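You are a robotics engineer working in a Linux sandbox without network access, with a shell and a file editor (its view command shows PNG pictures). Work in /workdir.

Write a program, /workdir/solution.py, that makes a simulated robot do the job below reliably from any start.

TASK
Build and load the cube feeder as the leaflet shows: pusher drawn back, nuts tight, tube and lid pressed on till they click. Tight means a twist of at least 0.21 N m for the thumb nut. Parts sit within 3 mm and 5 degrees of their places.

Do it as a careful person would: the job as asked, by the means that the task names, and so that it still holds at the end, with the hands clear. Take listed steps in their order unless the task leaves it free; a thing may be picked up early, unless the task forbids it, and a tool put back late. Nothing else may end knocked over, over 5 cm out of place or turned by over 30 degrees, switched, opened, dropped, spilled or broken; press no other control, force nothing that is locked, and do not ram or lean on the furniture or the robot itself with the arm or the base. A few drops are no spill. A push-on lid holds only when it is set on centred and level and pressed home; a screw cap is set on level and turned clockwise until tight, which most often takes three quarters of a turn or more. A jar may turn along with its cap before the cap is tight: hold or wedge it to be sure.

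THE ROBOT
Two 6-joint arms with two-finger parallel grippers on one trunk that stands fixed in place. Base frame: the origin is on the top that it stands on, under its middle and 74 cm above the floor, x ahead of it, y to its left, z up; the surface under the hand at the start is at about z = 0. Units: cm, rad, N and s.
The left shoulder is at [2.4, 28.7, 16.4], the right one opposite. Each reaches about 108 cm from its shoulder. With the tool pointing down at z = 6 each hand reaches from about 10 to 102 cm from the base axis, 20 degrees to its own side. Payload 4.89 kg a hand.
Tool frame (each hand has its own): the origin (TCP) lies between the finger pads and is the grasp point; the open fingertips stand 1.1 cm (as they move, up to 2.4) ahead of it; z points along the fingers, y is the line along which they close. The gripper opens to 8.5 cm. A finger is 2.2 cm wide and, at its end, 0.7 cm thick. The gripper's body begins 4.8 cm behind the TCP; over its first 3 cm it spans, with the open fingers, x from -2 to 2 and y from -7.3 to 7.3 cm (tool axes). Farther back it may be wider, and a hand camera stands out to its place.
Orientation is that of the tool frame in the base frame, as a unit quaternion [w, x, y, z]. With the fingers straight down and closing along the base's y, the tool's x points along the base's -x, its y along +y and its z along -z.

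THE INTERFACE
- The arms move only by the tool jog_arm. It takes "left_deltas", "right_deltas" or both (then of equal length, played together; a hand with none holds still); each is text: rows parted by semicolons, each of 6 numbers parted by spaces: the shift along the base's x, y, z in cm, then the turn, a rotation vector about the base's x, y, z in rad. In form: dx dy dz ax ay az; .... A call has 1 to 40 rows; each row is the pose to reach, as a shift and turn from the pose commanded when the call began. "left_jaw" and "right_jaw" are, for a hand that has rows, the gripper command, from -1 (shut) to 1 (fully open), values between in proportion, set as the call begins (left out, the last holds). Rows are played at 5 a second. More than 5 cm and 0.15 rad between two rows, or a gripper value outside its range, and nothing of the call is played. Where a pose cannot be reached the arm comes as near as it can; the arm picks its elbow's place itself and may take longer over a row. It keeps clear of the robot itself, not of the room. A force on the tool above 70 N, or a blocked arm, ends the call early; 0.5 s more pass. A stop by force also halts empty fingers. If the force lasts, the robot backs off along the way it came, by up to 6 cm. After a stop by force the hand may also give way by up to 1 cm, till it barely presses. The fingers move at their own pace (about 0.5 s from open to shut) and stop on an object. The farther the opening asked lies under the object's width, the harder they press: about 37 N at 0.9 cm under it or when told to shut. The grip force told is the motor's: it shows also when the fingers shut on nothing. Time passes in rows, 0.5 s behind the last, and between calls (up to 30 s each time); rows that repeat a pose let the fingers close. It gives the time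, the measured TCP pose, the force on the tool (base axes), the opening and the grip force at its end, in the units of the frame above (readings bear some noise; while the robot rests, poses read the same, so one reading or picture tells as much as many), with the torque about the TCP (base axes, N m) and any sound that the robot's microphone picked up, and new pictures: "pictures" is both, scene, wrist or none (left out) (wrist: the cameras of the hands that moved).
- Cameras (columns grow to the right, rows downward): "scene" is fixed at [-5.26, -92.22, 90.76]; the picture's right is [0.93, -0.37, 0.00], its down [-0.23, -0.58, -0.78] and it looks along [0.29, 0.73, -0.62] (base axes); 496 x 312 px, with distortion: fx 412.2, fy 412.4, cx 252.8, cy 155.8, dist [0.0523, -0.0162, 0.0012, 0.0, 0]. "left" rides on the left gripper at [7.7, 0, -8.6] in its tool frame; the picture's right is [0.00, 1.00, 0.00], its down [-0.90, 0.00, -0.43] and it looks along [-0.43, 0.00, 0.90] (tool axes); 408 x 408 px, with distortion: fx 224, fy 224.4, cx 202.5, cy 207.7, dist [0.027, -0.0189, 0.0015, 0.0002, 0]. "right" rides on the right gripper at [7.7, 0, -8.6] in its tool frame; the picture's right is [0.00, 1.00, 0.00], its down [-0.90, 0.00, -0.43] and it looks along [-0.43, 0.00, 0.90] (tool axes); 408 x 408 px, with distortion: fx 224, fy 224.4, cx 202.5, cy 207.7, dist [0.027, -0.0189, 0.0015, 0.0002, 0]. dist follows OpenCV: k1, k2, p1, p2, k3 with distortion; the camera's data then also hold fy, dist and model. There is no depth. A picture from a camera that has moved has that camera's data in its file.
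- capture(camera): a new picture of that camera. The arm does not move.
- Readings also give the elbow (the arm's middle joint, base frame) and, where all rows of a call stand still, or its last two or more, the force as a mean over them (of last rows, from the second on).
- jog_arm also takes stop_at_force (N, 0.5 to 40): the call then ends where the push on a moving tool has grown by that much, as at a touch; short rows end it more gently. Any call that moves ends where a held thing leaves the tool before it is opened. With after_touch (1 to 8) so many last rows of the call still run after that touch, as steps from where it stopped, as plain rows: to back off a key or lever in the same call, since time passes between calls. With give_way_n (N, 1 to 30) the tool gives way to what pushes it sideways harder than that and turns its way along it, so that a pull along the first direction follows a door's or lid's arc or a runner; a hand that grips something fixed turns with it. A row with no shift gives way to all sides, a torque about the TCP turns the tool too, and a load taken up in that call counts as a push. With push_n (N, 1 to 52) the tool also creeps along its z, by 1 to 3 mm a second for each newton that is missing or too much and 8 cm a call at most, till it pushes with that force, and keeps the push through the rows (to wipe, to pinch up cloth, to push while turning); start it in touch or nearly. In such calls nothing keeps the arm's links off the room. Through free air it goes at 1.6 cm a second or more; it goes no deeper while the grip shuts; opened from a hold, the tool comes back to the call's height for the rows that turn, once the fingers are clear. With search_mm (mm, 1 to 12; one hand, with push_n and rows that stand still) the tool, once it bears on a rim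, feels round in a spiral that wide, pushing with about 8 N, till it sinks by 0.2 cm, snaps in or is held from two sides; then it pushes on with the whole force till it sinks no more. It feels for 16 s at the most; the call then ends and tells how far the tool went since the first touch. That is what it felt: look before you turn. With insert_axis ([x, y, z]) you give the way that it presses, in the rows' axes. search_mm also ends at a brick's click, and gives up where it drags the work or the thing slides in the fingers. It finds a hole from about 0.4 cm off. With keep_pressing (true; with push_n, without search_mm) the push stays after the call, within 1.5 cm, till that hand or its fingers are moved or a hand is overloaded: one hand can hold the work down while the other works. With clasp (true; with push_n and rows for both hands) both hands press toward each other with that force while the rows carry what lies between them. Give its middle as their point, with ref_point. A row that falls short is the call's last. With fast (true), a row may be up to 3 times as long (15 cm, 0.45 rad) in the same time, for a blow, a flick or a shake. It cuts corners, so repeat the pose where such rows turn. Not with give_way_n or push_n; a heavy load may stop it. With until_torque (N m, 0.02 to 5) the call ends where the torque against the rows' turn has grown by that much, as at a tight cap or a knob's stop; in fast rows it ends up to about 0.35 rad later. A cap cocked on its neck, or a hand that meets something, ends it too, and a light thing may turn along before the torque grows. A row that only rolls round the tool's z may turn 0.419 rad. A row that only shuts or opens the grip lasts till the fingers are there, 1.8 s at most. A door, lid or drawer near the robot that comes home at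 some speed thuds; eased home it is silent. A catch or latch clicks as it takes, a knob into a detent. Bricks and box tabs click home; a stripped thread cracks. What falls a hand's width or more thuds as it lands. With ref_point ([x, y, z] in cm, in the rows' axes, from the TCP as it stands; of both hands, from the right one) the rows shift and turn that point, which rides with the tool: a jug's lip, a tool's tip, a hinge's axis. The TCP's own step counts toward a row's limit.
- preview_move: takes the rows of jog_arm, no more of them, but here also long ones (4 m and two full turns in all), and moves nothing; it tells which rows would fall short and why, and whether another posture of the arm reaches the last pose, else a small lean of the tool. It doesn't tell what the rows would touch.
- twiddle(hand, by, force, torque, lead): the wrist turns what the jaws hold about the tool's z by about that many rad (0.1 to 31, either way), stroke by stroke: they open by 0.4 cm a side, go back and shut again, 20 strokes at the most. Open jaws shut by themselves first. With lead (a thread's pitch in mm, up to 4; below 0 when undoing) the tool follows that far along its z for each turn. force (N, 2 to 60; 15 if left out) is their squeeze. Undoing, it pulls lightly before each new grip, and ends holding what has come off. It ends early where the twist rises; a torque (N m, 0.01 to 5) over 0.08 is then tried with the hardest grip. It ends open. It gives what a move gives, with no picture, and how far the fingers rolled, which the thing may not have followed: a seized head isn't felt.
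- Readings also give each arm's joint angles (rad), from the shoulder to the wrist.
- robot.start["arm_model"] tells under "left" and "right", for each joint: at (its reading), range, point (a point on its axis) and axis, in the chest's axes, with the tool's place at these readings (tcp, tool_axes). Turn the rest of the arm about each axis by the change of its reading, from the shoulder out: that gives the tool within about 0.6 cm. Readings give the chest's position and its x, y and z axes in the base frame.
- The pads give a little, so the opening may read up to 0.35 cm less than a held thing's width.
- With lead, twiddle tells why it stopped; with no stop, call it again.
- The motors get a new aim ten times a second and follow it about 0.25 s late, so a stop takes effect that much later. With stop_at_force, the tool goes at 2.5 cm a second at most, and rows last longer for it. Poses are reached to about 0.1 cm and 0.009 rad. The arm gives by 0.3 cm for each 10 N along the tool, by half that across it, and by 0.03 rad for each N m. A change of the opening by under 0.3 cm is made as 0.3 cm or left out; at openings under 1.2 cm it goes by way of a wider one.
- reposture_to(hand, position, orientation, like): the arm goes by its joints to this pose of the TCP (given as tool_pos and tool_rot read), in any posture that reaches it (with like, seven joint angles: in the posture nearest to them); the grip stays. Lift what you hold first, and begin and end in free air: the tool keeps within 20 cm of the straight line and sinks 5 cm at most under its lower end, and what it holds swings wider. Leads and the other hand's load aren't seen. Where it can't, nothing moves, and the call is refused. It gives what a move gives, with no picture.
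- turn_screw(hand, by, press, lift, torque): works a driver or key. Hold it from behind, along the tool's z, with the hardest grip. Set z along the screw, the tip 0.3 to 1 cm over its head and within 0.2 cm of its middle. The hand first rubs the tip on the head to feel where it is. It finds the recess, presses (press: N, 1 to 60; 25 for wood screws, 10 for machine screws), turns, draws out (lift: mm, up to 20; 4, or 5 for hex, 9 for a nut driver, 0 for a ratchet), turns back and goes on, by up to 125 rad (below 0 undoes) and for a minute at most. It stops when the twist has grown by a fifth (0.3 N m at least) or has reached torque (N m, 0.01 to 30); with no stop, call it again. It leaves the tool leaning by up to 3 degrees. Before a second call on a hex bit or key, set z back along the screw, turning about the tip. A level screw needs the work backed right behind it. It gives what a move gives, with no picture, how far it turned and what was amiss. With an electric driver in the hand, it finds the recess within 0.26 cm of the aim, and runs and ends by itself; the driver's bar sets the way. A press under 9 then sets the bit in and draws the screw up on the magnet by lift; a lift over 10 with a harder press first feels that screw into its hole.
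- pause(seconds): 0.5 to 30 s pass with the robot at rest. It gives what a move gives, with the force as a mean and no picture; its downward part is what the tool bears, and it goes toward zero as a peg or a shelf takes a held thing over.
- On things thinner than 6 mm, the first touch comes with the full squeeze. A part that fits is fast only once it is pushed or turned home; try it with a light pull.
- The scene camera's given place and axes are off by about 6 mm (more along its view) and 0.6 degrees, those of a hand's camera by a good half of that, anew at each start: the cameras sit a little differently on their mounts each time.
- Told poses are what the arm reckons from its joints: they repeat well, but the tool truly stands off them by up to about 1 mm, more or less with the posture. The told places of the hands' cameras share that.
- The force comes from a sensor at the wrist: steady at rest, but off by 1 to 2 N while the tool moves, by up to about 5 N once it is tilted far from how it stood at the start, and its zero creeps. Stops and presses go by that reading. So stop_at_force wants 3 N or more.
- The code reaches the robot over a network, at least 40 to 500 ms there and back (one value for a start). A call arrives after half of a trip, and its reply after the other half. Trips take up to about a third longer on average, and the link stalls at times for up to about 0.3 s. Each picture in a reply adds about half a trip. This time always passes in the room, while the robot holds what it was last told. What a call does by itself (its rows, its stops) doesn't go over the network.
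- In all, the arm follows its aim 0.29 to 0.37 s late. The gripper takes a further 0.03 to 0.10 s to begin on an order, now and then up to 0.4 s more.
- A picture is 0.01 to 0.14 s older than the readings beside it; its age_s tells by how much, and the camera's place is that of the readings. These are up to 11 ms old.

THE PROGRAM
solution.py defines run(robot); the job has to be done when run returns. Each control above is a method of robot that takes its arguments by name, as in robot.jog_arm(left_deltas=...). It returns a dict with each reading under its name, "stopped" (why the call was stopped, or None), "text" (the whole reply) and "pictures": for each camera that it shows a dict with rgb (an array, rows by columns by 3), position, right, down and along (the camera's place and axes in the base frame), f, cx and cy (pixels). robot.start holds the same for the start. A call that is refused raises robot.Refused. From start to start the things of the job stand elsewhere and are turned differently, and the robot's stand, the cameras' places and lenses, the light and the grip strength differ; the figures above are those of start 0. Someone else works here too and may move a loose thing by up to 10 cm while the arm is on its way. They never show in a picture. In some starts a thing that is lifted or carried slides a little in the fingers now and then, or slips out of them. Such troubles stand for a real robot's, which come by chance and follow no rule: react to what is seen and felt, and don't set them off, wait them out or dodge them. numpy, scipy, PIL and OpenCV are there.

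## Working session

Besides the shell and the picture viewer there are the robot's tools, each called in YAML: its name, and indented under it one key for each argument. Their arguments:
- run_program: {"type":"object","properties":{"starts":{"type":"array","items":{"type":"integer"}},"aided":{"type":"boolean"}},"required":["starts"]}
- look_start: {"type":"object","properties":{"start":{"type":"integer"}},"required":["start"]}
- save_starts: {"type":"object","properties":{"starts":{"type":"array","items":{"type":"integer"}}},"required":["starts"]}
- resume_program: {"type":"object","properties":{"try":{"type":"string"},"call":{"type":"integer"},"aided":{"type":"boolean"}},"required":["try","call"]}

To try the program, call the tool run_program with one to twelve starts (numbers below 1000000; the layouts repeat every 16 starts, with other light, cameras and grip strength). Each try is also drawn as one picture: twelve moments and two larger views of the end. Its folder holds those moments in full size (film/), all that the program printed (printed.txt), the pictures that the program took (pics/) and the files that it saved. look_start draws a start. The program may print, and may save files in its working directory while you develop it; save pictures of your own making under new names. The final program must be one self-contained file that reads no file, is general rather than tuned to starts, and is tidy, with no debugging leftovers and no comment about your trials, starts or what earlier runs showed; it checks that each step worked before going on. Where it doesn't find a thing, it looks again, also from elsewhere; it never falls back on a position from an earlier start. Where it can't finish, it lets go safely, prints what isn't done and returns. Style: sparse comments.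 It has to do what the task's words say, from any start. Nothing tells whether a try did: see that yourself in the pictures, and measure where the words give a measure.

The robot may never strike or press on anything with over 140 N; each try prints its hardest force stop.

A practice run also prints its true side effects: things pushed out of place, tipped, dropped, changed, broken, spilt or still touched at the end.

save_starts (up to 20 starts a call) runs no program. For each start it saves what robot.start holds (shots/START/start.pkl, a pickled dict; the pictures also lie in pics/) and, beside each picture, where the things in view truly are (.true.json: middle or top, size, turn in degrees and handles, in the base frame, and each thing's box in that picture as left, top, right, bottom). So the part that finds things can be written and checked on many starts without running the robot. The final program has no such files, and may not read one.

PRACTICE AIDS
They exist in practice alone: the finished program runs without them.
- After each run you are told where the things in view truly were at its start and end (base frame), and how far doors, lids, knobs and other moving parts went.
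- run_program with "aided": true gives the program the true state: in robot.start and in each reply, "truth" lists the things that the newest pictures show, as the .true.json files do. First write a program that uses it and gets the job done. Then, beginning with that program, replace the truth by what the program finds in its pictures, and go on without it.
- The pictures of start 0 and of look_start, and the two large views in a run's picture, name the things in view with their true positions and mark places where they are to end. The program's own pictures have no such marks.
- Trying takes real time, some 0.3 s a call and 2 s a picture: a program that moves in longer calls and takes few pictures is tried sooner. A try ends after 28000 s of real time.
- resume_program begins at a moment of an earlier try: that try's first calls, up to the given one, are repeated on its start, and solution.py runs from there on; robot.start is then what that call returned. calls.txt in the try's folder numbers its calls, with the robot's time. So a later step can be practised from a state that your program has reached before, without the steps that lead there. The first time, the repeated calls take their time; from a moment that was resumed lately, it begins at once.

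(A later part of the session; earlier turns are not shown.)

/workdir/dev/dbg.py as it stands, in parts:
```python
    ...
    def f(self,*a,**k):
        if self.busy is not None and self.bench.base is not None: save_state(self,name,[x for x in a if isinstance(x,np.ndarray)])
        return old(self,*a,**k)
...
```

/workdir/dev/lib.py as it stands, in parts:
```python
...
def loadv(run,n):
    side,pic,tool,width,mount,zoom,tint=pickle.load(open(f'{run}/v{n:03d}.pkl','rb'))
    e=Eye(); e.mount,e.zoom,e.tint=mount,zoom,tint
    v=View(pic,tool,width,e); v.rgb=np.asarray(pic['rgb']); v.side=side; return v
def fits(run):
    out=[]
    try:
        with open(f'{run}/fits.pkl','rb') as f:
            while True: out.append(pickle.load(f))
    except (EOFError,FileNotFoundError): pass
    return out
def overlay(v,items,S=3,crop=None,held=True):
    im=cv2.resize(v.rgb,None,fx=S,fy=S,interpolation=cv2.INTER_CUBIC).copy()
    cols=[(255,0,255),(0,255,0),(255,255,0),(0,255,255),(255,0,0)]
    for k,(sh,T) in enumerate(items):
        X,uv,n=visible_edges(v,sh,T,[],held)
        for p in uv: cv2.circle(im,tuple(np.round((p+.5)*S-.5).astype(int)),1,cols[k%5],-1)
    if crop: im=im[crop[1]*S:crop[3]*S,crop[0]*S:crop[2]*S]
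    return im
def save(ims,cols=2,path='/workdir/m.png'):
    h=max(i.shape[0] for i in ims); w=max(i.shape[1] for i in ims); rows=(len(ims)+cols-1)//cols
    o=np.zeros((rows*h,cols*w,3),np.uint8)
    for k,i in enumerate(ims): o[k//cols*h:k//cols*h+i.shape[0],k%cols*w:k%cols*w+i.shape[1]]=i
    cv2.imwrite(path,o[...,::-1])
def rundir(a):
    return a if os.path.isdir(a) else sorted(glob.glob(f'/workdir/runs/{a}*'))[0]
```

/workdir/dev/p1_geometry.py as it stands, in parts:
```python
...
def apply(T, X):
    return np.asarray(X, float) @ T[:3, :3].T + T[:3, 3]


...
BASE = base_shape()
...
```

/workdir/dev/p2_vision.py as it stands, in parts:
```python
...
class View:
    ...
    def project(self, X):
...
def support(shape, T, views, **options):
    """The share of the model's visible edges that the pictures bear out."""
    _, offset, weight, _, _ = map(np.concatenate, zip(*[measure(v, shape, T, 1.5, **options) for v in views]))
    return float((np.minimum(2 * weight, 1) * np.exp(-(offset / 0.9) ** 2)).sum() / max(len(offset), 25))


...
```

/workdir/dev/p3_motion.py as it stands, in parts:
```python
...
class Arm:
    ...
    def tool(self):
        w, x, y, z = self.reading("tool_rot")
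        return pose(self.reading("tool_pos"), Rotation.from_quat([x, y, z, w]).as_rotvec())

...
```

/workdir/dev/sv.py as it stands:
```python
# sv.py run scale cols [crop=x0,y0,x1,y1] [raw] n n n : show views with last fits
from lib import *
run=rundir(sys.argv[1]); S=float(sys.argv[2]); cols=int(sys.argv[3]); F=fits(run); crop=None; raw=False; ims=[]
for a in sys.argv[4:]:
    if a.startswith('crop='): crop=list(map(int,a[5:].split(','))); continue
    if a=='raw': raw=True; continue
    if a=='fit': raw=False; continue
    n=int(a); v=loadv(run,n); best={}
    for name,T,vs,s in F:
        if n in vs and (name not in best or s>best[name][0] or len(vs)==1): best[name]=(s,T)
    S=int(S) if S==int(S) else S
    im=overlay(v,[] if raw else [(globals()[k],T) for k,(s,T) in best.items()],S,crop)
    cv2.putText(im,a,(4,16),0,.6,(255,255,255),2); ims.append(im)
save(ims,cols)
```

run_program:
  starts: [10,0]

```text
start 10: the program ran to its end; ended at 657 s after 256 calls; force stops 0; side effects: none; picture: runs/015_start10/film.png
truly, at the start (base frame, cm): feeder base middle [37.0, -5.0, 3.8], turned -90.0 degrees; pusher middle [41.1, 8.3, 3.7], turned -8.0 degrees; bridge plate middle [27.9, 17.1, 2.1], turned -109.0 degrees; test cube middle [23.6, -35.1, 1.3], turned -125.0 degrees; test cube middle [38.0, -22.4, 2.5], turned -81.0 degrees; test cube middle [27.3, -17.9, 2.5], turned -5.0 degrees; thumb nut middle [26.0, 7.9, 2.0], turned -17.0 degrees; thumb nut middle [41.6, 24.0, 1.2], turned 27.0 degrees; cube tube middle [49.6, -10.1, 4.5], turned 173.0 degrees; tube lid middle [28.8, -28.4, 2.5], turned -93.0 degrees; feeder leaflet middle [63.0, -5.0, 13.3], turned -90.0 degrees; blue plug middle [50.8, 32.7, 0.7], turned -176.0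 degrees; blue plug middle [54.2, 32.7, 0.7], turned -15.0 degrees; green plug middle [47.2, 32.7, 0.7], turned -5.0 degrees; green plug middle [43.8, 32.7, 0.7], turned -64.0 degrees; white plug middle [40.2, 32.7, 0.7], turned -5.0 degrees
truly, at the end (base frame, cm): feeder base middle [33.1, -3.7, 3.8], turned -90.0 degrees; pusher middle [33.0, 0.1, 4.7], turned -90.0 degrees; bridge plate middle [33.0, -4.8, 5.8], turned -90.0 degrees; test cube middle [33.1, -4.8, 3.5], turned -170.0 degrees; test cube middle [32.9, -4.7, 8.4], turned 0.0 degrees; thumb nut middle [37.1, -4.9, 6.4], turned -90.0 degrees; thumb nut middle [29.1, -4.8, 6.4], turned -25.0 degrees; cube tube middle [33.0, -4.8, 9.0], turned -180.0 degrees; tube lid middle [33.0, -4.8, 12.8], turned -90.0 degrees; green t-shirt middle [34.0, -59.3, 2.5], its own corners (two of the hem, then the upper outer ends) [[37.8, -60.8, 0.2], [33.7, -55.9, 3.9], [31.8, -48.6, 1.8], [39.2, -69.8, 0.1]], the middle of its top edge [22.1, -54.0, 0.5], 23% lying open
 0.4 0.3]
[c197 v53 573s] base 0.89 [-0.03   0.034  0.   ] 0.03
[c197 v53 573s] tracked red cube 0.54 [0.041 0.016 0.   ] [1.18 0.04 1.  ] [-0.1  0. ]
[c201 v55 577s] examined yellow cube right 0.78 [ 38.05 -22.46   2.43] [99.2  3.1]
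[c203 v56 580s] above yellow cube 0.82 [ 0.06  0.01 -0.  ] lean 1 depth 0.5 w 2.5
[c206 v56 585s] gripped yellow cube 2.53 35.9 [0.1 0.5 1. ]
[c209 v57 589s] in hand yellow cube 0.88 [-0.194 -0.003  0.227] [-0.01 -1.24  0.02]
[c209 v57 589s] in hand yellow cube 0.65 [-0.001 -0.002 -0.001] [-0.01 -0.02  0.02]
[c209 v57 589s] base 0.82 [ 0.034 -0.024  0.   ] -0.01
[c209 v57 589s] tracked tube 0.85 [-0.019  0.011  0.   ] [ 1.11 -0.08  4.61] [90.6  0.2]
[c212 v57 593s] cube in [ 0.02 -0.06 -0.05] [0.3 0.1 0. ]
[c216 v58 598s] base 0.87 [-0.02   0.012  0.   ] 0.01
[c216 v58 598s] tracked yellow cube 0.79 [-0.035 -0.063  0.   ] [ 1.26 -0.03  3.5 ] [0.3 0. ]
[c220 v60 603s] examined green cube right 0.81 [ 27.31 -17.94   2.46] [84.8  1.7]
[c222 v61 606s] above green cube 0.77 [ 0.03 -0.04 -0.  ] lean 0 depth 0.5 w 2.5
[c225 v61 611s] gripped green cube 2.49 36.0 [0.5 0.1 1.3]
[c228 v62 615s] in hand green cube 0.87 [-0.201 -0.006  0.251] [ 0.   -0.65  0.01]
[c228 v62 615s] in hand green cube 0.64 [-0.001 -0.007 -0.016] [-0.01 -0.06  0.  ]
[c228 v62 615s] base 0.81 [ 0.008  0.002 -0.   ] -0.01
[c228 v62 615s] tracked tube 0.86 [ 0.014 -0.013 -0.001] [ 1.13 -0.06  4.61] [90.3  0.2]
[c232 v62 620s] cube in [ 0.06  0.04 -0.01] [ 0.2 -0.1  0.5]
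[c236 v63 625s] base 0.87 [0.009 0.004 0.   ] -0.07
[c236 v63 625s] tracked green cube 0.56 [-0.055  0.137 -0.   ] [ 1.06 -0.06  6.  ] [-1.3  0. ]
[c240 v65 630s] examined lid right 0.83 [ 28.79 -28.37   2.6 ] [86.5  2.8]
[c242 v66 633s] above lid 0.73 [ 0.04 -0.05  0.  ] lean 0 depth 0.45 w 4.7
[c245 v66 638s] gripped lid 4.69 35.9 [0.2 0.1 0.1]
[c248 v67 643s] in hand lid 0.57 [-0.004 -0.009 -0.07 ] [-0.01  0.52  0.11]
[c248 v67 643s] in hand lid 0.57 [-0.    -0.009 -0.074] [-0.01  0.44  0.11]
[c248 v67 643s] base 0.77 [ 0.016 -0.01   0.   ] 0.05
[c248 v67 643s] tracked tube 0.98 [-0.002  0.005  0.   ] [ 1.12 -0.06  4.61] [90.3  0.2]
[c250 v67 646s] lowered [ 0.04  0.03 -0.  ] [0.3 0.5 1.6]
[c251 v67 648s]    > jog_arm  {'heard': 'snap'} [33.13 -4.84 13.81] [-2.1 -5.3 26.5]
[c251 v67 648s] pressed home [ 0.07  0.02 -0.14] [-2.1 -5.3 26.5]
[c255 v68 652s] base 0.8 [-0.033 -0.012  0.   ] 0.08
[c255 v68 652s] tracked lid 0.74 [-0.001 -0.023 -0.003] [ 1.110e+00 -1.000e-02  1.037e+01] [-179.6    0.2]

start 0: the program ran to its end; ended at 730 s after 255 calls; force stops 0; side effects: none; picture: runs/015_start0/film.png
truly, at the start (base frame, cm): feeder base middle [37.6, -0.9, 3.8], turned -92.0 degrees; pusher middle [35.8, 15.8, 3.7], turned 96.0 degrees; bridge plate middle [26.9, 4.2, 2.1], turned -175.0 degrees; test cube middle [53.2, -26.0, 1.3], turned 178.0 degrees; test cube middle [45.4, -21.3, 2.5], turned 41.0 degrees; test cube middle [24.8, -16.1, 2.5], turned 78.0 degrees; thumb nut middle [27.5, 15.7, 2.0], turned -2.0 degrees; thumb nut middle [26.8, 22.3, 2.0], turned 45.0 degrees; cube tube middle [48.9, -3.5, 4.5], turned -125.0 degrees; tube lid middle [30.5, -26.4, 2.5], turned -29.0 degrees; feeder leaflet middle [63.1, 2.7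, 13.3], turned -90.0 degrees; feeder kit board middle [37.6, -0.9, 0.6], turned -92.0 degrees; blue plug middle [54.2, 37.7, 0.7], turned -15.0 degrees; blue plug middle [50.8, 37.7, 0.7], turned -176.0 degrees; green plug middle [47.2, 37.7, 0.7], turned -5.0 degrees; green plug middle [43.8, 37.7, 0.7], turned -64.0 degrees
truly, at the end (base frame, cm): feeder base middle [36.5, -1.5, 3.8], turned -90.0 degrees; pusher middle [36.5, 2.4, 4.7], turned -91.0 degrees; bridge plate middle [36.5, -2.6, 5.8], turned -90.0 degrees; test cube middle [36.4, -2.8, 3.5], turned 74.0 degrees; test cube middle [36.4, -2.7, 6.0], turned 1.0 degrees; test cube middle [36.5, -2.6, 8.4], turned 89.0 degrees; thumb nut middle [40.5, -2.7, 6.4], turned -83.0 degrees; thumb nut middle [32.5, -2.6, 6.4], turned -3.0 degrees; cube tube middle [36.5, -2.6, 9.0], turned -91.0 degrees; tube lid middle [36.5, -2.6, 12.8], turned -1.0 degrees; green t-shirt middle [34.0, -54.3, 2.5], its own corners (two of the hem, then the upper outer ends) [[37.8, -55.8, 0.2], [33.7, -50.9, 3.9], [31.8, -43.6, 1.8], [39.2, -64.8, 0.1]], the middle of its top edge [22.1, -49.0, 0.5], 23% lying open; white lead middle [38.5, 49.4, 0.2]; green lead middle [45.5, 49.4, 0.2]; blue lead middle [52.5, 49.5, 0.2]
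.06] [ 0.8 -0.2 -0.2]
[c194 v50 610s] base 0.86 [-0.012  0.025 -0.   ] -0.08
[c194 v50 610s] tracked red cube 0.81 [-0.276 -0.047  0.   ] [ 1.25 -0.28  1.  ] [-0.4  0. ]
[c198 v52 617s] examined yellow cube right 0.8 [ 45.37 -21.23   2.41] [130.2   0.9]
[c200 v53 621s] above yellow cube 0.8 [ 0.   -0.04 -0.  ] lean 0 depth 0.5 w 2.5
[c203 v53 629s] gripped yellow cube 2.48 36.9 [-0.1  0.   0.9]
[c206 v54 635s] in hand yellow cube 0.7 [ 0.429  0.088 -0.719] [ 0.03 -4.29  0.03]
[c206 v54 635s] in hand yellow cube 0.63 [-0.001  0.137  0.057] [0.01 0.15 0.  ]
[c206 v54 635s] base 0.81 [-0.008 -0.014 -0.   ] 0.14
[c206 v54 635s] tracked tube 0.75 [ 0.026 -0.001 -0.   ] [1.04 0.21 4.66] [179.4   1.8]
[c209 v54 641s] cube in [-0.04 -0.01  0.  ] [ 0.3 -0.2  0. ]
[c213 v55 647s] base 0.86 [ 0.016  0.013 -0.   ] -0.15
[c213 v55 647s] tracked yellow cube 0.82 [-0.055  0.107 -0.001] [ 1.09 -0.06  3.5 ] [1.2 0. ]
[c217 v57 654s] examined green cube right 0.8 [ 24.81 -16.12   2.5 ] [-101.8    2.9]
[c219 v58 659s] above green cube 0.71 [ 0.04  0.02 -0.  ] lean 0 depth 0.5 w 2.5
[c222 v58 666s] gripped green cube 2.51 36.8 [0.  0.5 0. ]
[c225 v59 670s] in hand green cube 0.71 [ 0.005  0.042 -0.127] [0.01 0.97 0.01]
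[c225 v59 670s] in hand green cube 0.68 [ 0.     0.044 -0.12 ] [ 0.01  0.26 -0.01]
[c225 v59 670s] base 0.82 [-0.035 -0.02  -0.   ] 0.14
[c225 v59 670s] tracked tube 0.8 [-0.007 -0.002 -0.001] [1.04 0.2  4.66] [179.6   1.8]
[c227 v59 675s] cube in [-0.02 -0.01  0.04] [ 0.1  0.1 -0.7]
[c231 v60 681s] base 0.87 [ 0.021  0.022 -0.   ] -0.07
[c231 v60 681s] tracked green cube 0.75 [0.039 0.12  0.   ] [1.08 0.04 6.  ] [-0.5  0. ]
[c235 v62 688s] examined lid right 0.83 [ 30.41 -26.26   2.6 ] [60.8  2.4]
[c237 v63 693s] above lid 0.75 [ 0.07 -0.07  0.  ] lean 0 depth 0.45 w 4.7
[c241 v63 701s] gripped lid 4.69 36.2 [ 0.2  0.4 -0.5]
[c244 v64 707s] in hand lid 0.59 [-0.098  0.092  0.101] [-0.05 -3.37  0.06]
[c244 v64 707s] in hand lid 0.47 [ 0.     0.077 -0.089] [-0.06 -0.86  0.08]
[c244 v64 707s] base 0.78 [ 0.02 -0.02 -0.  ] 0.01
[c244 v64 707s] tracked tube 0.86 [-0.017 -0.006  0.   ] [1.04 0.18 4.66] [179.5   1.8]
[c249 v64 715s] lowered [ 0.04  0.01 -0.04] [-0.4 -0.1  1.3]
[c250 v64 718s]    > jog_arm  {'heard': 'snap'} [36.42 -2.62 13.78] [-5.5 -5.1 27.5]
[c250 v64 718s] pressed home [ 0.01 -0.02 -0.21] [-5.5 -5.1 27.5]
[c254 v65 724s] base 0.82 [-0.006 -0.016  0.   ] 0.16
[c254 v65 724s] tracked lid 0.61 [ 0.031  0.031 -0.003] [ 1.05  0.04 10.34] [179.5   1.8]
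```

```bash
cd /workdir/runs; cut -c1-210 015_start10/printed.txt | head -150
```

```text
[c10 v3 16s] base seen [0.86, 0.86, 0.63, 0.56]
[c20 v8 34s] calibrated right [0.87 0.81 0.81 0.76 0.81] [-0.029 -0.237  0.256] [-0.24  0.2  -0.03] 1.0004 [37.09 -5.09  1.2 ] [-3.000e-02  4.000e-02 -9.019e+01]
[c31 v13 58s] calibrated left [0.8  0.79 0.76 0.77 0.77] [0.135 0.136 0.813] [-0.3  -0.14 -0.05] 1.0005 [37.02 -4.93  1.2 ] [ 7.000e-02  1.100e-01 -8.995e+01]
[c31 v13 58s] board [37.15 -5.02] -0.0 leaflet [53.8 -5. ]
[c31 v13 58s] sighted pusher [(0.83, [41.2, 8.4, 3.7], 0), (0.44, [50.2, -10.3, 4.2], 85)]
[c31 v13 58s] sighted bridge [(0.88, [27.9, 17.2, 2.1], 1), (0.83, [27.9, 17.2, 2.0], 1)]
[c31 v13 58s] sighted tube [(0.77, [49.8, -10.1, 4.4], 1), (0.74, [49.8, -10.2, 4.2], 2)]
[c31 v13 58s] sighted lid [(0.85, [28.9, -28.6, 2.5], 4), (0.67, [28.9, -28.5, 1.9], 138)]
[c31 v13 58s] sighted first nut [(0.88, [26.1, 8.0, 1.9], 3), (0.66, [41.7, 24.1, 1.1], 41)]
[c31 v13 58s] sighted second nut [(0.66, [41.7, 24.1, 1.1], 41), (0.47, [13.3, -41.4, 1.4], 56)]
[c31 v13 58s] sighted red cube [(0.85, [23.6, -35.2, 1.3], 1), (0.48, [32.7, 32.7, 1.7], 10)]
[c31 v13 58s] sighted yellow cube [(0.78, [38.2, -22.8, 2.3], 12), (0.46, [25.8, 32.8, 1.6], 16)]
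[c31 v13 58s] sighted green cube [(0.81, [27.3, -17.9, 2.3], 0), (0.44, [47.9, 32.9, 1.2], 27)]
[c35 v15 83s] examined pusher left 0.8 [41.15  8.36  3.7 ] [-8.   0.3]
[c37 v16 86s] above pusher 0.84 [ 0.02  0.   -0.01] lean 0 depth 1.0 w 2.8
[c40 v16 91s] gripped pusher 2.84 36.1 [0.2 0.  0.7]
[c43 v17 95s] in hand pusher 0.88 [ 0.01  -0.004  0.092] [-0.02 -0.33  0.14]
[c43 v17 95s] in hand pusher 0.87 [ 0.    -0.003  0.101] [-0.02 -0.31  0.15]
[c43 v17 95s] base 0.78 [ 0.    -0.037 -0.   ] -0.03
[c45 v17 100s] lowered [ 0.02 -0.04 -0.1 ] [ 0.1 -0.1  0.2]
[c49 v18 104s] base 0.81 [ 0.     0.014 -0.   ] 0.05
[c49 v18 104s] tracked pusher 0.74 [0.004 0.089 0.   ] [-3.92  0.04  0.95] [0.1 0.1]
[c53 v20 109s] examined bridge left 0.89 [27.91 17.16  2.16] [70.7  0.4]
[c55 v21 113s] above bridge 0.79 [-0.    0.01  0.01] lean 0 depth 0.42 w 4.2
[c58 v21 118s] gripped bridge 4.2 35.0 [0.7 0.  0.6]
[c61 v22 123s] in hand bridge 0.75 [ 0.048  0.082 -0.043] [-0.04 -0.01 -0.16]
[c61 v22 123s] in hand bridge 0.7 [0.005 0.082 0.01 ] [-0.02 -0.17 -0.12]
[c61 v22 123s] base 0.76 [-0.036  0.017  0.   ] 0.02
[c65 v22 128s] lowered [ 0.01 -0.    0.01] [0.2 0.1 0. ]
[c68 v23 131s] base 0.75 [0.048 0.001 0.   ] -0.0
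[c68 v23 131s] tracked bridge 0.75 [-0.012 -0.037  0.008] [1.25 0.01 3.72] [-179.9    0.4]
[c72 v25 136s] examined first nut left 0.88 [26.01  7.98  2.04] [133.2   0.8]
[c74 v26 138s] above first nut 0.9 [ 0.03 -0.04  0.  ] lean 0 depth 0.4 w 2.9
[c77 v26 143s] gripped first nut 2.88 35.8 [ 0.6 -0.5  0.9]
[c80 v27 149s] in hand first nut 0.85 [-0.004 -0.035 -0.118] [-0.   -0.26  0.  ]
[c80 v27 149s] in hand first nut 0.85 [ 0.    -0.036 -0.122] [-0.   -0.09  0.  ]
[c80 v27 149s] base 0.73 [-0.014  0.034 -0.001] -0.15
[c83 v27 152s] lowered [ 0.04 -0.03  0.16] [ 0.4 -0.4  0.3]
[c84 v27 156s] started 0.81 0.69 5.48 [-0.1  0.4  3.7]
[c86 v27 166s] stroke [ 0.02 -0.03  0.51] -2.94 [ 0.1 -0.3  0.7] [0.12, 0.01, 0.04] 14.3
[c88 v27 173s]    > jog_arm stopped in row 9 (left hand): the torque grew by the amount asked; the commanded pose is now the measured one  [41.04 -6.11  9.06] [ 0.9 -0.4 -0.2]
[c88 v27 173s] stroke [ 0.07 -0.03  0.51] 1.17 [ 0.9 -0.4 -0.2] [0.05, 0.05, 0.02] 13.9
[c91 v27 245s]    > twiddle  {'fingers rolled': 14.835, 'strokes': 9} [40.99 -6.1   9.02] [ 1.   0.2 -0.3]
[c91 v27 245s] twiddled [ 0.02 -0.02  0.47]
[c92 v27 281s]    > twiddle the twist at the wrist rose to the torque asked for {'fingers rolled': 4.939, 'strokes': 4} [41.1  -6.12  9.06] [-0.2 -0.2 -0.7]
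[c92 v27 281s] twiddled [ 0.13 -0.04  0.51]
[c94 v28 283s] base 0.79 [ 0.033  0.046 -0.   ] 0.65
[c94 v28 283s] tracked first nut 0.79 [ 0.005 -0.012  0.002] [1.21 4.   4.5 ] [1.6 0. ]
[c98 v30 289s] examined second nut left 0.8 [41.67 24.14  1.25] [-140.3   45. ]
[c100 v31 296s] above second nut 0.78 [-0.01  0.06  0.  ] lean 30 depth 0.6 w 2.9
[c103 v31 301s] gripped second nut 2.88 35.4 [0.4 0.  0.7]
[c106 v31 308s] set down second nut [0.05 0.02 0.08]
[c112 v33 317s] examined second nut left 0.87 [41.69 19.04  1.98] [150.4   0.9]
[c114 v34 320s] above second nut 0.91 [ 0.03 -0.02  0.  ] lean 0 depth 0.4 w 2.9
[c117 v34 325s] gripped second nut 2.88 35.8 [ 0.6 -0.1  0.4]
[c120 v35 332s] in hand second nut 0.87 [-0.026 -0.013 -0.168] [ 0.  -0.7 -0. ]
[c120 v35 332s] in hand second nut 0.86 [-0.    -0.012 -0.2  ] [-0.   -0.13 -0.  ]
[c120 v35 332s] base 0.77 [ 0.011  0.066 -0.001] -0.08
[c126 v35 338s] lowered [-0.06 -0.    0.21] [0.7 0.1 0. ]
[c127 v35 342s] started 0.86 0.75 5.59 [-3.  -0.8  3.2]
[c129 v35 351s]    > jog_arm stopped in row 14 (left hand): the torque grew by the amount asked; the commanded pose is now the measured one  [32.98 -6.07  9.08] [ 1.2  0.2 -0.2]
[c129 v35 351s] stroke [-0.07 -0.09  0.58] -0.92 [ 1.2  0.2 -0.2] [-0.02, 0.06, -0.01] 14.0
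[c132 v35 433s]    > twiddle  {'fingers rolled': 16.284, 'strokes': 9} [32.89 -5.94  9.05] [ 0.3  0.8 -0.2]
[c132 v35 433s] twiddled [-0.16  0.04  0.55]
[c133 v35 480s]    > twiddle the twist at the wrist rose to the torque asked for {'fingers rolled': 6.964, 'strokes': 6} [32.8  -5.94  9.08] [ 0.2  0.4 -0.6]
[c133 v35 480s] twiddled [-0.25  0.04  0.58]
[c135 v36 482s] base 0.76 [-0.228  0.094  0.   ] -1.55
[c135 v36 482s] tracked second nut 0.84 [-0.006 -0.016  0.001] [ 1.22 -4.01  4.5 ] [5.1 0. ]
[c140 v38 492s] examined tube right 0.75 [ 49.67 -10.19   4.52] [-7.7  0.4]
[c142 v39 495s] above tube 0.74 [ 0.08 -0.05  0.01] lean 0 depth 0.9 w 4.0
[c145 v39 500s] gripped tube 4.0 35.3 [0.3 0.  0.7]
[c148 v40 503s] in hand tube 0.67 [ 0.01  -0.003 -0.059] [-0.02 -0.67  0.23]
[c148 v40 503s] in hand tube 0.67 [ 0.    -0.003 -0.049] [-0.02 -0.68  0.22]
[c148 v40 503s] base 0.29 [-0.063  0.158 -0.   ] 0.22
[c150 v41 505s] base seen [0.88, 0.22, 0.58, 0.47]
[c154 v43 510s] base 0.82 [-0.004 -0.     0.   ] -0.04
[c156 v44 512s] in hand tube 0.7 [ 0.009 -0.02  -0.032] [-0.    0.24  0.02]
[c156 v44 512s] in hand tube 0.7 [ 0.    -0.02  -0.026] [-0.    0.16  0.02]
[c156 v44 512s] base 0.78 [ 0.01  -0.011  0.   ] -0.03
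[c156 v44 512s] tracked bridge 0.58 [-0.043  0.138 -0.   ] [ 1.11 -0.03  3.72] [-179.5    0.3]
[c159 v44 516s] lowered [-0.05 -0.01  0.22] [0.2 0.4 1.5]
[c160 v44 518s]    > jog_arm  {'heard': 'snap'} [33.12 -4.85 13.14] [-4.9 -4.5 26.9]
[c160 v44 518s] pressed home [-0.01  0.01  0.09] [-4.9 -4.5 26.9]
[c164 v45 522s] base 0.79 [ 0.012 -0.015  0.   ] 0.02
[c164 v45 522s] tracked tube 0.74 [ 0.012 -0.01  -0.002] [ 1.12 -0.05  4.61] [90.3  0.2]
[c168 v47 529s] examined red cube right 0.83 [ 23.62 -35.15   1.3 ] [53.9  1.5]
[c170 v48 533s] above red cube 0.82 [ 0.01  0.02 -0.  ] lean 15 depth 0.05 w 2.5
[c173 v48 538s] gripped red cube 2.53 35.9 [ 0.  -0.3  0. ]
[c176 v48 544s] set down red cube [-0.03 -0.03 -0.05]
[c182 v50 552s] examined red cube right 0.76 [ 46.1  -29.16   2.43] [-31.3   2.2]
[c184 v51 555s] above red cube 0.78 [ 0.04 -0.01 -0.  ] lean 0 depth 0.5 w 2.5
[c187 v51 560s] gripped red cube 2.49 34.9 [0.2 0.8 0.8]
[c190 v52 564s] in hand red cube 0.84 [-0.24  -0.05   0.276] [ 0.01 -0.45 -0.03]
[c190 v52 564s] in hand red cube 0.61 [-0.001 -0.028 -0.048] [-0.    0.08  0.  ]
[c190 v52 564s] base 0.81 [-0.006  0.015 -0.   ] -0.0
[c190 v52 564s] tracked tube 0.85 [-0.003 -0.004 -0.   ] [ 1.12 -0.06  4.61] [90.2  0.2]
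[c193 v52 568s] cube in [ 0.03 -0.01  0.04] [0.2 0.3 0.1]
[c194 v52 570s]    > jog_arm  {'heard': 'thud'} [33.13 -4.88 14.97] [0.  0.4 0.3]
[c197 v53 573s] base 0.89 [-0.03   0.034  0.   ] 0.03
[c197 v53 573s] tracked red cube 0.54 [0.041 0.016 0.   ] [1.18 0.04 1.  ] [-0.1  0. ]
[c201 v55 577s] examined yellow cube right 0.78 [ 38.05 -22.46   2.43] [99.2  3.1]
[c203 v56 580s] above yellow cube 0.82 [ 0.06  0.01 -0.  ] lean 1 depth 0.5 w 2.5
[c206 v56 585s] gripped yellow cube 2.53 35.9 [0.1 0.5 1. ]
[c209 v57 589s] in hand yellow cube 0.88 [-0.194 -0.003  0.227] [-0.01 -1.24  0.02]
[c209 v57 589s] in hand yellow cube 0.65 [-0.001 -0.002 -0.001] [-0.01 -0.02  0.02]
[c209 v57 589s] base 0.82 [ 0.034 -0.024  0.   ] -0.01
[c209 v57 589s] tracked tube 0.85 [-0.019  0.011  0.   ] [ 1.11 -0.08  4.61] [90.6  0.2]
[c212 v57 593s] cube in [ 0.02 -0.06 -0.05] [0.3 0.1 0. ]
[c216 v58 598s] base 0.87 [-0.02   0.012  0.   ] 0.01
[c216 v58 598s] tracked yellow cube 0.79 [-0.035 -0.063  0.   ] [ 1.26 -0.03  3.5 ] [0.3 0. ]
[c220 v60 603s] examined green cube right 0.81 [ 27.31 -17.94   2.46] [84.8  1.7]
[c222 v61 606s] above green cube 0.77 [ 0.03 -0.04 -0.  ] lean 0 depth 0.5 w 2.5
[c225 v61 611s] gripped green cube 2.49 36.0 [0.5 0.1 1.3]
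[c228 v62 615s] in hand green cube 0.87 [-0.201 -0.006  0.251] [ 0.   -0.65  0.01]
[c228 v62 615s] in hand green cube 0.64 [-0.001 -0.007 -0.016] [-0.01 -0.06  0.  ]
[c228 v62 615s] base 0.81 [ 0.008  0.002 -0.   ] -0.01
[c228 v62 615s] tracked tube 0.86 [ 0.014 -0.013 -0.001] [ 1.13 -0.06  4.61] [90.3  0.2]
[c232 v62 620s] cube in [ 0.06  0.04 -0.01] [ 0.2 -0.1  0.5]
[c236 v63 625s] base 0.87 [0.009 0.004 0.   ] -0.07
[c236 v63 625s] tracked green cube 0.56 [-0.055  0.137 -0.   ] [ 1.06 -0.06  6.  ] [-1.3  0. ]
[c240 v65 630s] examined lid right 0.83 [ 28.79 -28.37   2.6 ] [86.5  2.8]
[c242 v66 633s] above lid 0.73 [ 0.04 -0.05  0.  ] lean 0 depth 0.45 w 4.7
[c245 v66 638s] gripped lid 4.69 35.9 [0.2 0.1 0.1]
[c248 v67 643s] in hand lid 0.57 [-0.004 -0.009 -0.07 ] [-0.01  0.52  0.11]
[c248 v67 643s] in hand lid 0.57 [-0.    -0.009 -0.074] [-0.01  0.44  0.11]
[c248 v67 643s] base 0.77 [ 0.016 -0.01   0.   ] 0.05
[c248 v67 643s] tracked tube 0.98 [-0.002  0.005  0.   ] [ 1.12 -0.06  4.61] [90.3  0.2]
[c250 v67 646s] lowered [ 0.04  0.03 -0.  ] [0.3 0.5 1.6]
[c251 v67 648s]    > jog_arm  {'heard': 'snap'} [33.13 -4.84 13.81] [-2.1 -5.3 26.5]
[c251 v67 648s] pressed home [ 0.07  0.02 -0.14] [-2.1 -5.3 26.5]
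[c255 v68 652s] base 0.8 [-0.033 -0.012  0.   ] 0.08
[c255 v68 652s] tracked lid 0.74 [-0.001 -0.023 -0.003] [ 1.110e+00 -1.000e-02  1.037e+01] [-179.6    0.2]
```

View /workdir/runs/015_start10/film.png

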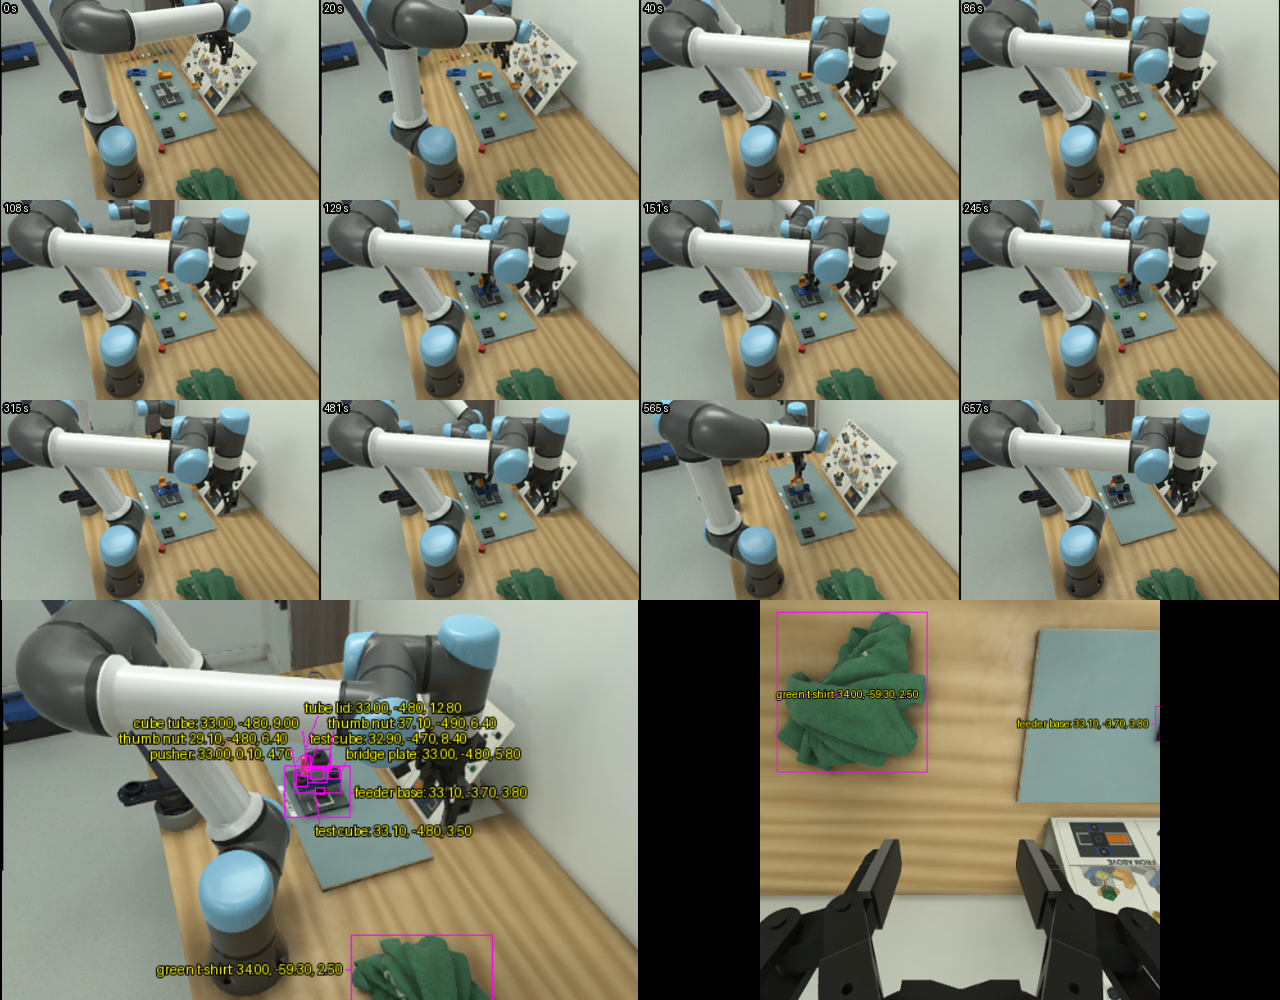

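```bash
cd /workdir/runs; cut -c1-190 015_start0/printed.txt | sed -n 1,112p | grep -v "in hand\|sighted\|above\|gripped"; ls 015_start0; sed -n 1,5p 015_start0/calls.txt | cut -c1-200
```

```text
[c10 v3 21s] base seen [0.83, 0.83, 0.64, 0.55]
[c20 v8 45s] calibrated right [0.83 0.77 0.81 0.74 0.79] [-0.177  0.027  0.328] [-0.31  0.19  0.15] 1.0006 [37.55 -0.85  1.2 ] [ 1.40e-01  1.00e-02 -9.26e+01]
[c31 v13 75s] calibrated left [0.82 0.76 0.74 0.77 0.75] [ 0.027 -0.107 -0.087] [-0.5  -0.02 -0.23] 1.0005 [37.47 -0.99  1.2 ] [ 1.000e-02  1.000e-02 -9.245e+01]
[c31 v13 75s] board [37.56 -0.92] -2.3 leaflet [53.7  2.4]
[c35 v15 98s] examined pusher left 0.88 [35.69 15.81  3.65] [96.3  1.1]
[c43 v17 120s] base 0.68 [-0.009 -0.029 -0.001] -0.01
[c47 v17 129s] lowered [ 0.05 -0.07  0.01] [ 0.5 -0.5  1. ]
[c51 v18 134s] base 0.76 [-0.013  0.021 -0.   ] -0.1
[c51 v18 134s] tracked pusher 0.68 [-0.023  0.015 -0.001] [-3.89  0.05  1.07] [0.5 0.3]
[c55 v20 142s] examined bridge left 0.87 [26.76  4.18  2.15] [5.3 0.3]
[c64 v22 162s] base 0.73 [ 0.013  0.088 -0.   ] 0.12
[c66 v22 167s] lowered [-0.   -0.07  1.02] [ 0.3 -1.  -1.1]
[c67 v22 170s] pressed [ 0.04 -0.07  0.97] [ 0.4 -3.1  7. ]
[c68 v22 174s]    > jog_arm stopped in row 3 (left hand): it sank and bears again, or is held from two sides; the commanded pose is now the measured one {'the left tool went since the first 
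[c68 v22 174s] searched [-0.03 -0.14  0.09] [-0.5 -0.3  3.3]
[c71 v23 178s] base 0.75 [-0.021 -0.026 -0.   ] -0.08
[c71 v23 178s] tracked bridge 0.73 [-0.039  0.071 -0.001] [1.25 0.03 3.79] [179.3   1.7]
[c75 v25 188s] examined first nut left 0.91 [27.36 15.66  2.03] [-60.7   0.8]
[c85 v27 207s] base 0.71 [-0.027  0.015 -0.001] 0.04
[c87 v27 211s] lowered [ 0.03 -0.06  0.35] [-0.5 -0.4  0.5]
[c88 v27 214s] pressed [-0.   -0.04  0.2 ] [-0.4  0.2  5.5]
[c89 v27 218s] started 0.85 0.72 5.38 [2.4 0.7 2. ]
[c91 v27 228s] stroke [0.05 0.04 0.49] -2.93 [-2.2  0.4  0.4] [-0.01, 0.15, 0.05] 12.3
[c93 v27 239s] stroke [0.06 0.02 0.47] -2.93 [-0.7 -1.4  0.2] [-0.04, -0.04, 0.02] 15.1
[c95 v27 250s] stroke [0.06 0.02 0.47] -2.93 [-3.9  0.9  1.4] [-0.04, 0.1, 0.03] 14.3
[c97 v27 261s] stroke [0.08 0.05 0.46] -2.94 [-4.2  1.   0.7] [0.11, 0.04, 0.03] 14.7
[c100 v27 305s]    > twiddle the twist at the wrist rose to the torque asked for {'fingers rolled': 4.485, 'strokes': 6} [41.56 -2.29  9.07] [-0.1 -0.5  0.6]
[c100 v27 305s] twiddled [0.09 0.05 0.5 ]
[c102 v28 307s] base 0.76 [0.088 0.02  0.001] 0.52
[c102 v28 307s] tracked first nut 0.82 [-0.003 -0.025  0.001] [1.22 4.   4.5 ] [5.8 0. ]
[c106 v30 315s] examined second nut left 0.87 [26.78 22.29  1.95] [14.3  1.8]
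[c114 v32 334s] base 0.76 [ 0.005  0.04  -0.001] -0.15
[c117 v32 339s] lowered [-0.02 -0.07  0.21] [ 0.1 -1.   1. ]
[c118 v32 343s] started 0.86 0.74 5.49 [-0.3  0.3  4. ]
[c120 v32 353s] stroke [-0.04 -0.08  0.54] -2.94 [-1.6 -4.   0.3] [0.07, -0.13, 0.06] 12.4
[c122 v32 363s]    > jog_arm stopped in row 17 (left hand): the torque grew by the amount asked; the commanded pose is now the measured one  [33.47 -1.95  9.05] [ 0.  -0.4  1.3]
[c122 v32 363s] stroke [-0.06 -0.07  0.49] -1.91 [ 0.  -0.4  1.3] [0.05, 0.07, -0.02] 14.5
[c125 v32 439s]    > twiddle  {'fingers rolled': 17.279, 'strokes': 8} [33.41 -1.89  9.03] [-0.1 -0.3  0.5]
[c125 v32 439s] twiddled [-0.12 -0.01  0.47]
[c126 v32 461s]    > twiddle the twist at the wrist rose to the torque asked for {'fingers rolled': 0.0, 'strokes': 2} [33.4  -1.89  9.04] [-0.2 -0.2  0.5]
[c126 v32 461s] twiddled [-0.13 -0.01  0.48]
[c128 v33 462s] base 0.83 [-0.151  0.039 -0.   ] -0.74
[c128 v33 462s] tracked second nut 0.72 [-0.01  -0.011  0.001] [ 1.21 -4.01  4.5 ] [-1.8  0. ]
[c133 v35 476s] examined tube right 0.67 [48.48 -3.21  4.58] [53.9 10.1]
[c142 v36 496s] set down tube [0.   0.01 0.25]
[c149 v38 513s] examined tube left 0.71 [45.08 16.43  4.57] [60.3  0.9]
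[c157 v40 530s] base 0.27 [-0.22  -0.022  0.   ] 0.9
[c159 v41 533s] base seen [0.84, 0.82, 0.63, 0.38]
[c163 v43 540s] base 0.75 [-0.017 -0.021 -0.001] -0.04
[c165 v44 543s] base 0.74 [ 0.036 -0.022  0.   ] -0.06
[c165 v44 543s] tracked bridge 0.49 [0.026 0.097 0.001] [1.16 0.05 3.79] [179.2   1.7]
[c169 v44 550s] lowered [-0.02 -0.06  0.92] [-1.5 -1.  -0.8]
[c170 v44 552s]    > jog_arm  {'heard': 'snap'} [36.35 -2.69 13.15] [-4.7  4.1 25. ]
[c170 v44 552s] pressed [0.07 0.06 0.08] [-4.7  4.1 25. ]
[c171 v44 555s] pressed home [0.08 0.05 0.07] [-5.2  7.3 28.6]
[c175 v45 561s] base 0.74 [-0.026 -0.002 -0.   ] -0.03
[c175 v45 561s] tracked tube 0.63 [ 0.079  0.062 -0.003] [1.06 0.21 4.66] [179.5   1.9]
[c180 v47 576s] examined red cube right 0.8 [ 53.19 -25.9    1.25] [-94.3   0.5]
[c188 v49 600s] base 0.78 [ 0.099  0.122 -0.   ] -0.19
[c188 v49 600s] tracked tube 0.82 [-0.034  0.022  0.001] [1.04 0.18 4.66] [179.5   1.9]
[c190 v49 605s] cube in [0.07 0.02 0.06] [ 0.8 -0.2 -0.2]
[c194 v50 610s] base 0.86 [-0.012  0.025 -0.   ] -0.08
[c194 v50 610s] tracked red cube 0.81 [-0.276 -0.047  0.   ] [ 1.25 -0.28  1.  ] [-0.4  0. ]
[c198 v52 617s] examined yellow cube right 0.8 [ 45.37 -21.23   2.41] [130.2   0.9]
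[c206 v54 635s] base 0.81 [-0.008 -0.014 -0.   ] 0.14
[c206 v54 635s] tracked tube 0.75 [ 0.026 -0.001 -0.   ] [1.04 0.21 4.66] [179.4   1.8]
[c209 v54 641s] cube in [-0.04 -0.01  0.  ] [ 0.3 -0.2  0. ]
[c213 v55 647s] base 0.86 [ 0.016  0.013 -0.   ] -0.15
[c213 v55 647s] tracked yellow cube 0.82 [-0.055  0.107 -0.001] [ 1.09 -0.06  3.5 ] [1.2 0. ]
[c217 v57 654s] examined green cube right 0.8 [ 24.81 -16.12   2.5 ] [-101.8    2.9]
c102.state
c112.state
c116.state
c128.state
c155.state
c168.state
c175.state
c186.state
c189.state
c194.state
c204.state
c208.state
c213.state
c223.state
c226.state
c231.state
c242.state
c248.state
c31.state
c41.state
c46.state
c51.state
c62.state
c65.state
c71.state
c83.state
c86.state
calls.txt
film
film.png
fits.pkl
pics
printed.txt
solution.py
v000.pkl
v001.pkl
v002.pkl
v003.pkl
v004.pkl
v005.pkl
v006.pkl
v007.pkl
v008.pkl
v009.pkl
v010.pkl
v011.pkl
v012.pkl
v013.pkl
v014.pkl
v015.pkl
v016.pkl
v017.pkl
v018.pkl
v019.pkl
v020.pkl
v021.pkl
v022.pkl
v023.pkl
v024.pkl
v025.pkl
v026.pkl
v027.pkl
v028.pkl
v029.pkl
v030.pkl
v031.pkl
v032.pkl
v033.pkl
v034.pkl
v035.pkl
v036.pkl
v037.pkl
v038.pkl
v039.pkl
v040.pkl
v041.pkl
v042.pkl
v043.pkl
v044.pkl
v045.pkl
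v046.pkl
v047.pkl
v048.pkl
v049.pkl
v050.pkl
v051.pkl
v052.pkl
v053.pkl
v054.pkl
v055.pkl
v056.pkl
v057.pkl
v058.pkl
v059.pkl
v060.pkl
v061.pkl
v062.pkl
v063.pkl
v064.pkl
v065.pkl
1 3.6 s jog_arm
2 6.6 s jog_arm
3 7.1 s capture
4 10.1 s jog_arm
5 10.5 s capture
```

```bash
cd /workdir/dev; cat > tb.py <<'E'
from lib import *
run=rundir(sys.argv[1])
F=[f for f in fits(run) if f[0]=='BASE']
for n in map(int,sys.argv[2:]):
    v=loadv(run,n)
    prev=[f for f in F if max(f[2])<n and f[3]>0.6][-1][1]; nxt=([f for f in F if min(f[2])>n and f[3]>0.6] or [F[-1]])[0][1]
    print(n,v.side,v.tool[:3,3].round(1),'prev',prev[:2,3].round(2),round(support(BASE,prev,[v]),2),'next',nxt[:2,3].round(2),round(support(BASE,nxt,[v]),2))
E
python3 tb.py 015_start10 36 37 38 39 40; python3 tb.py 015_start0 33 34 35 36 37 38 39 40; python3 sv.py 015_start10 1 3 raw 36 37 38 39 40 41; sed -n 133,149p ../runs/015_start10/calls.txt
```

```text
36 left [32.8 -5.9 13.1] prev [37.06 -4.79] 0.25 next [33.17 -3.78] 0.2
37 right [56.5 -5.5 14.1] prev [36.83 -4.69] 0.03 next [33.17 -3.78] 0.0
38 right [ 49.5 -14.6  14.1] prev [36.83 -4.69] 0.43 next [33.17 -3.78] 0.32
39 right [ 49.6 -10.2  12.1] prev [36.83 -4.69] 0.45 next [33.17 -3.78] 0.24
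40 right [36.8 -5.9 15.3] prev [36.83 -4.69] 0.18 next [33.17 -3.78] 0.43
33 left [33.4 -1.8 13. ] prev [37.51 -0.86] 0.21 next [36.36 -1.48] 0.16
34 right [55.7  0.9 14.5] prev [37.36 -0.82] 0.5 next [36.36 -1.48] 0.03
35 right [48.8 -8.1 14.5] prev [37.36 -0.82] 0.35 next [36.36 -1.48] 0.17
36 right [49.6 -3.9 12. ] prev [37.36 -0.82] 0.47 next [36.36 -1.48] 0.16
37 left [51.  21.3 14.4] prev [37.36 -0.82] 0.61 next [36.36 -1.48] 0.3
38 left [43.9 12.3 14.4] prev [37.36 -0.82] 0.55 next [36.36 -1.48] 0.11
39 left [45.2 16.4 12.1] prev [37.36 -0.82] 0.61 next [36.36 -1.48] 0.15
40 left [37.1 -2.  15.4] prev [37.36 -0.82] 0.16 next [36.36 -1.48] 0.47
133 480.7 s twiddle
134 482.0 s jog_arm
135 482.0 s capture
136 486.9 s jog_arm
137 491.0 s jog_arm
138 491.0 s capture
139 492.8 s jog_arm
140 492.8 s capture
141 495.3 s jog_arm
142 495.4 s capture
143 497.8 s jog_arm
144 499.1 s jog_arm
145 500.3 s jog_arm
146 501.6 s jog_arm
147 503.4 s jog_arm
148 503.5 s capture
149 505.5 s jog_arm
```

View /workdir/m.png

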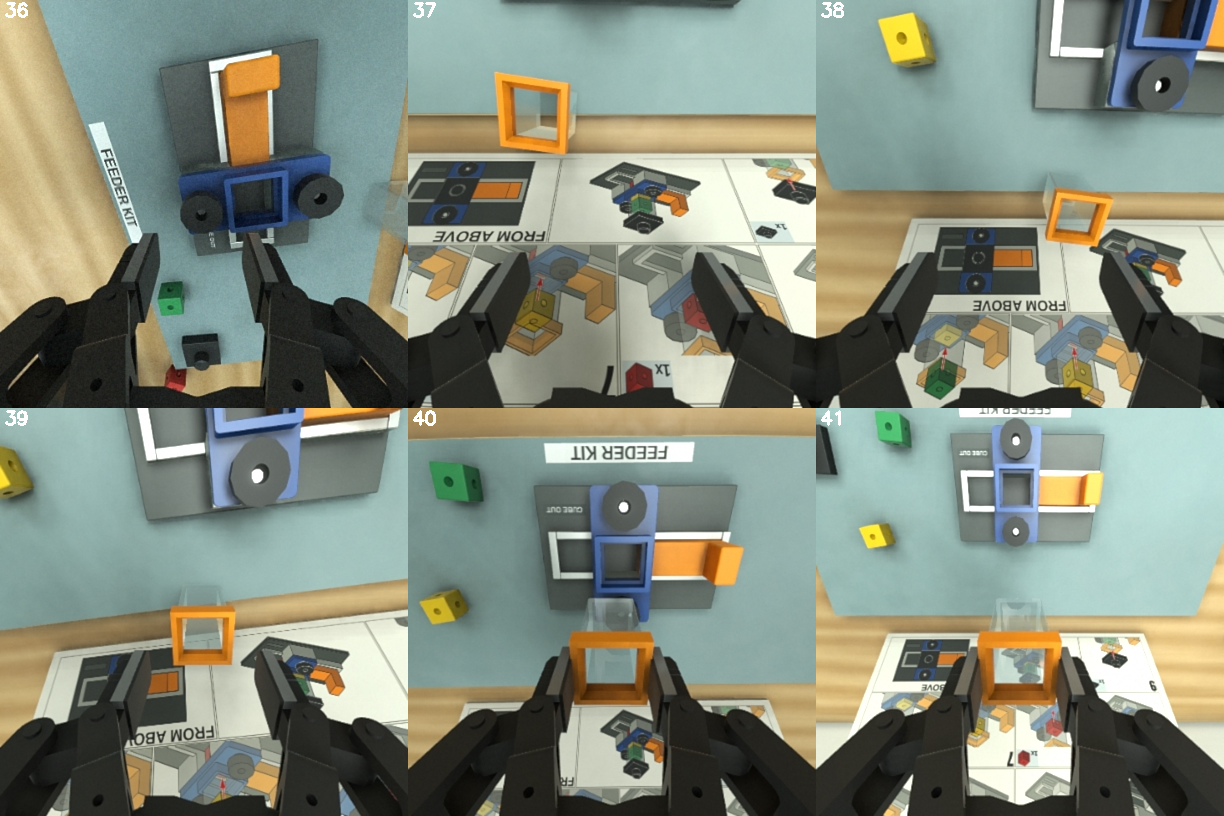

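```bash
cd /workdir/dev; cat > tc.py <<'E'
from lib import *
ims=[]
for run,ns in (('015_start10',(52,53,58,63,68)),('015_start0',(49,50,55,60,65))):
    for n in ns:
        v=loadv(rundir(run),n)
        B=[f for f in fits(rundir(run)) if f[0]=='BASE' and n in f[2]][-1][1]
        c=v.project(apply(B,(1.2,0,9)))[0].astype(int)
        im=overlay(v,[],2,(c[0]-62,c[1]-62,c[0]+62,c[1]+62)); ims.append(im)
save(ims,5)
E
python3 tc.py; grep -n "heard" ../runs/015*/printed.txt | cut -c1-150
```

```text
../runs/015_start0/printed.txt:86:[c170 v44 552s]    > jog_arm  {'heard': 'snap'} [36.35 -2.69 13.15] [-4.7  4.1 25. ]
../runs/015_start0/printed.txt:129:[c250 v64 718s]    > jog_arm  {'heard': 'snap'} [36.42 -2.62 13.78] [-5.5 -5.1 27.5]
../runs/015_start10/printed.txt:82:[c160 v44 518s]    > jog_arm  {'heard': 'snap'} [33.12 -4.85 13.14] [-4.9 -4.5 26.9]
../runs/015_start10/printed.txt:98:[c194 v52 570s]    > jog_arm  {'heard': 'thud'} [33.13 -4.88 14.97] [0.  0.4 0.3]
../runs/015_start10/printed.txt:129:[c251 v67 648s]    > jog_arm  {'heard': 'snap'} [33.13 -4.84 13.81] [-2.1 -5.3 26.5]
```

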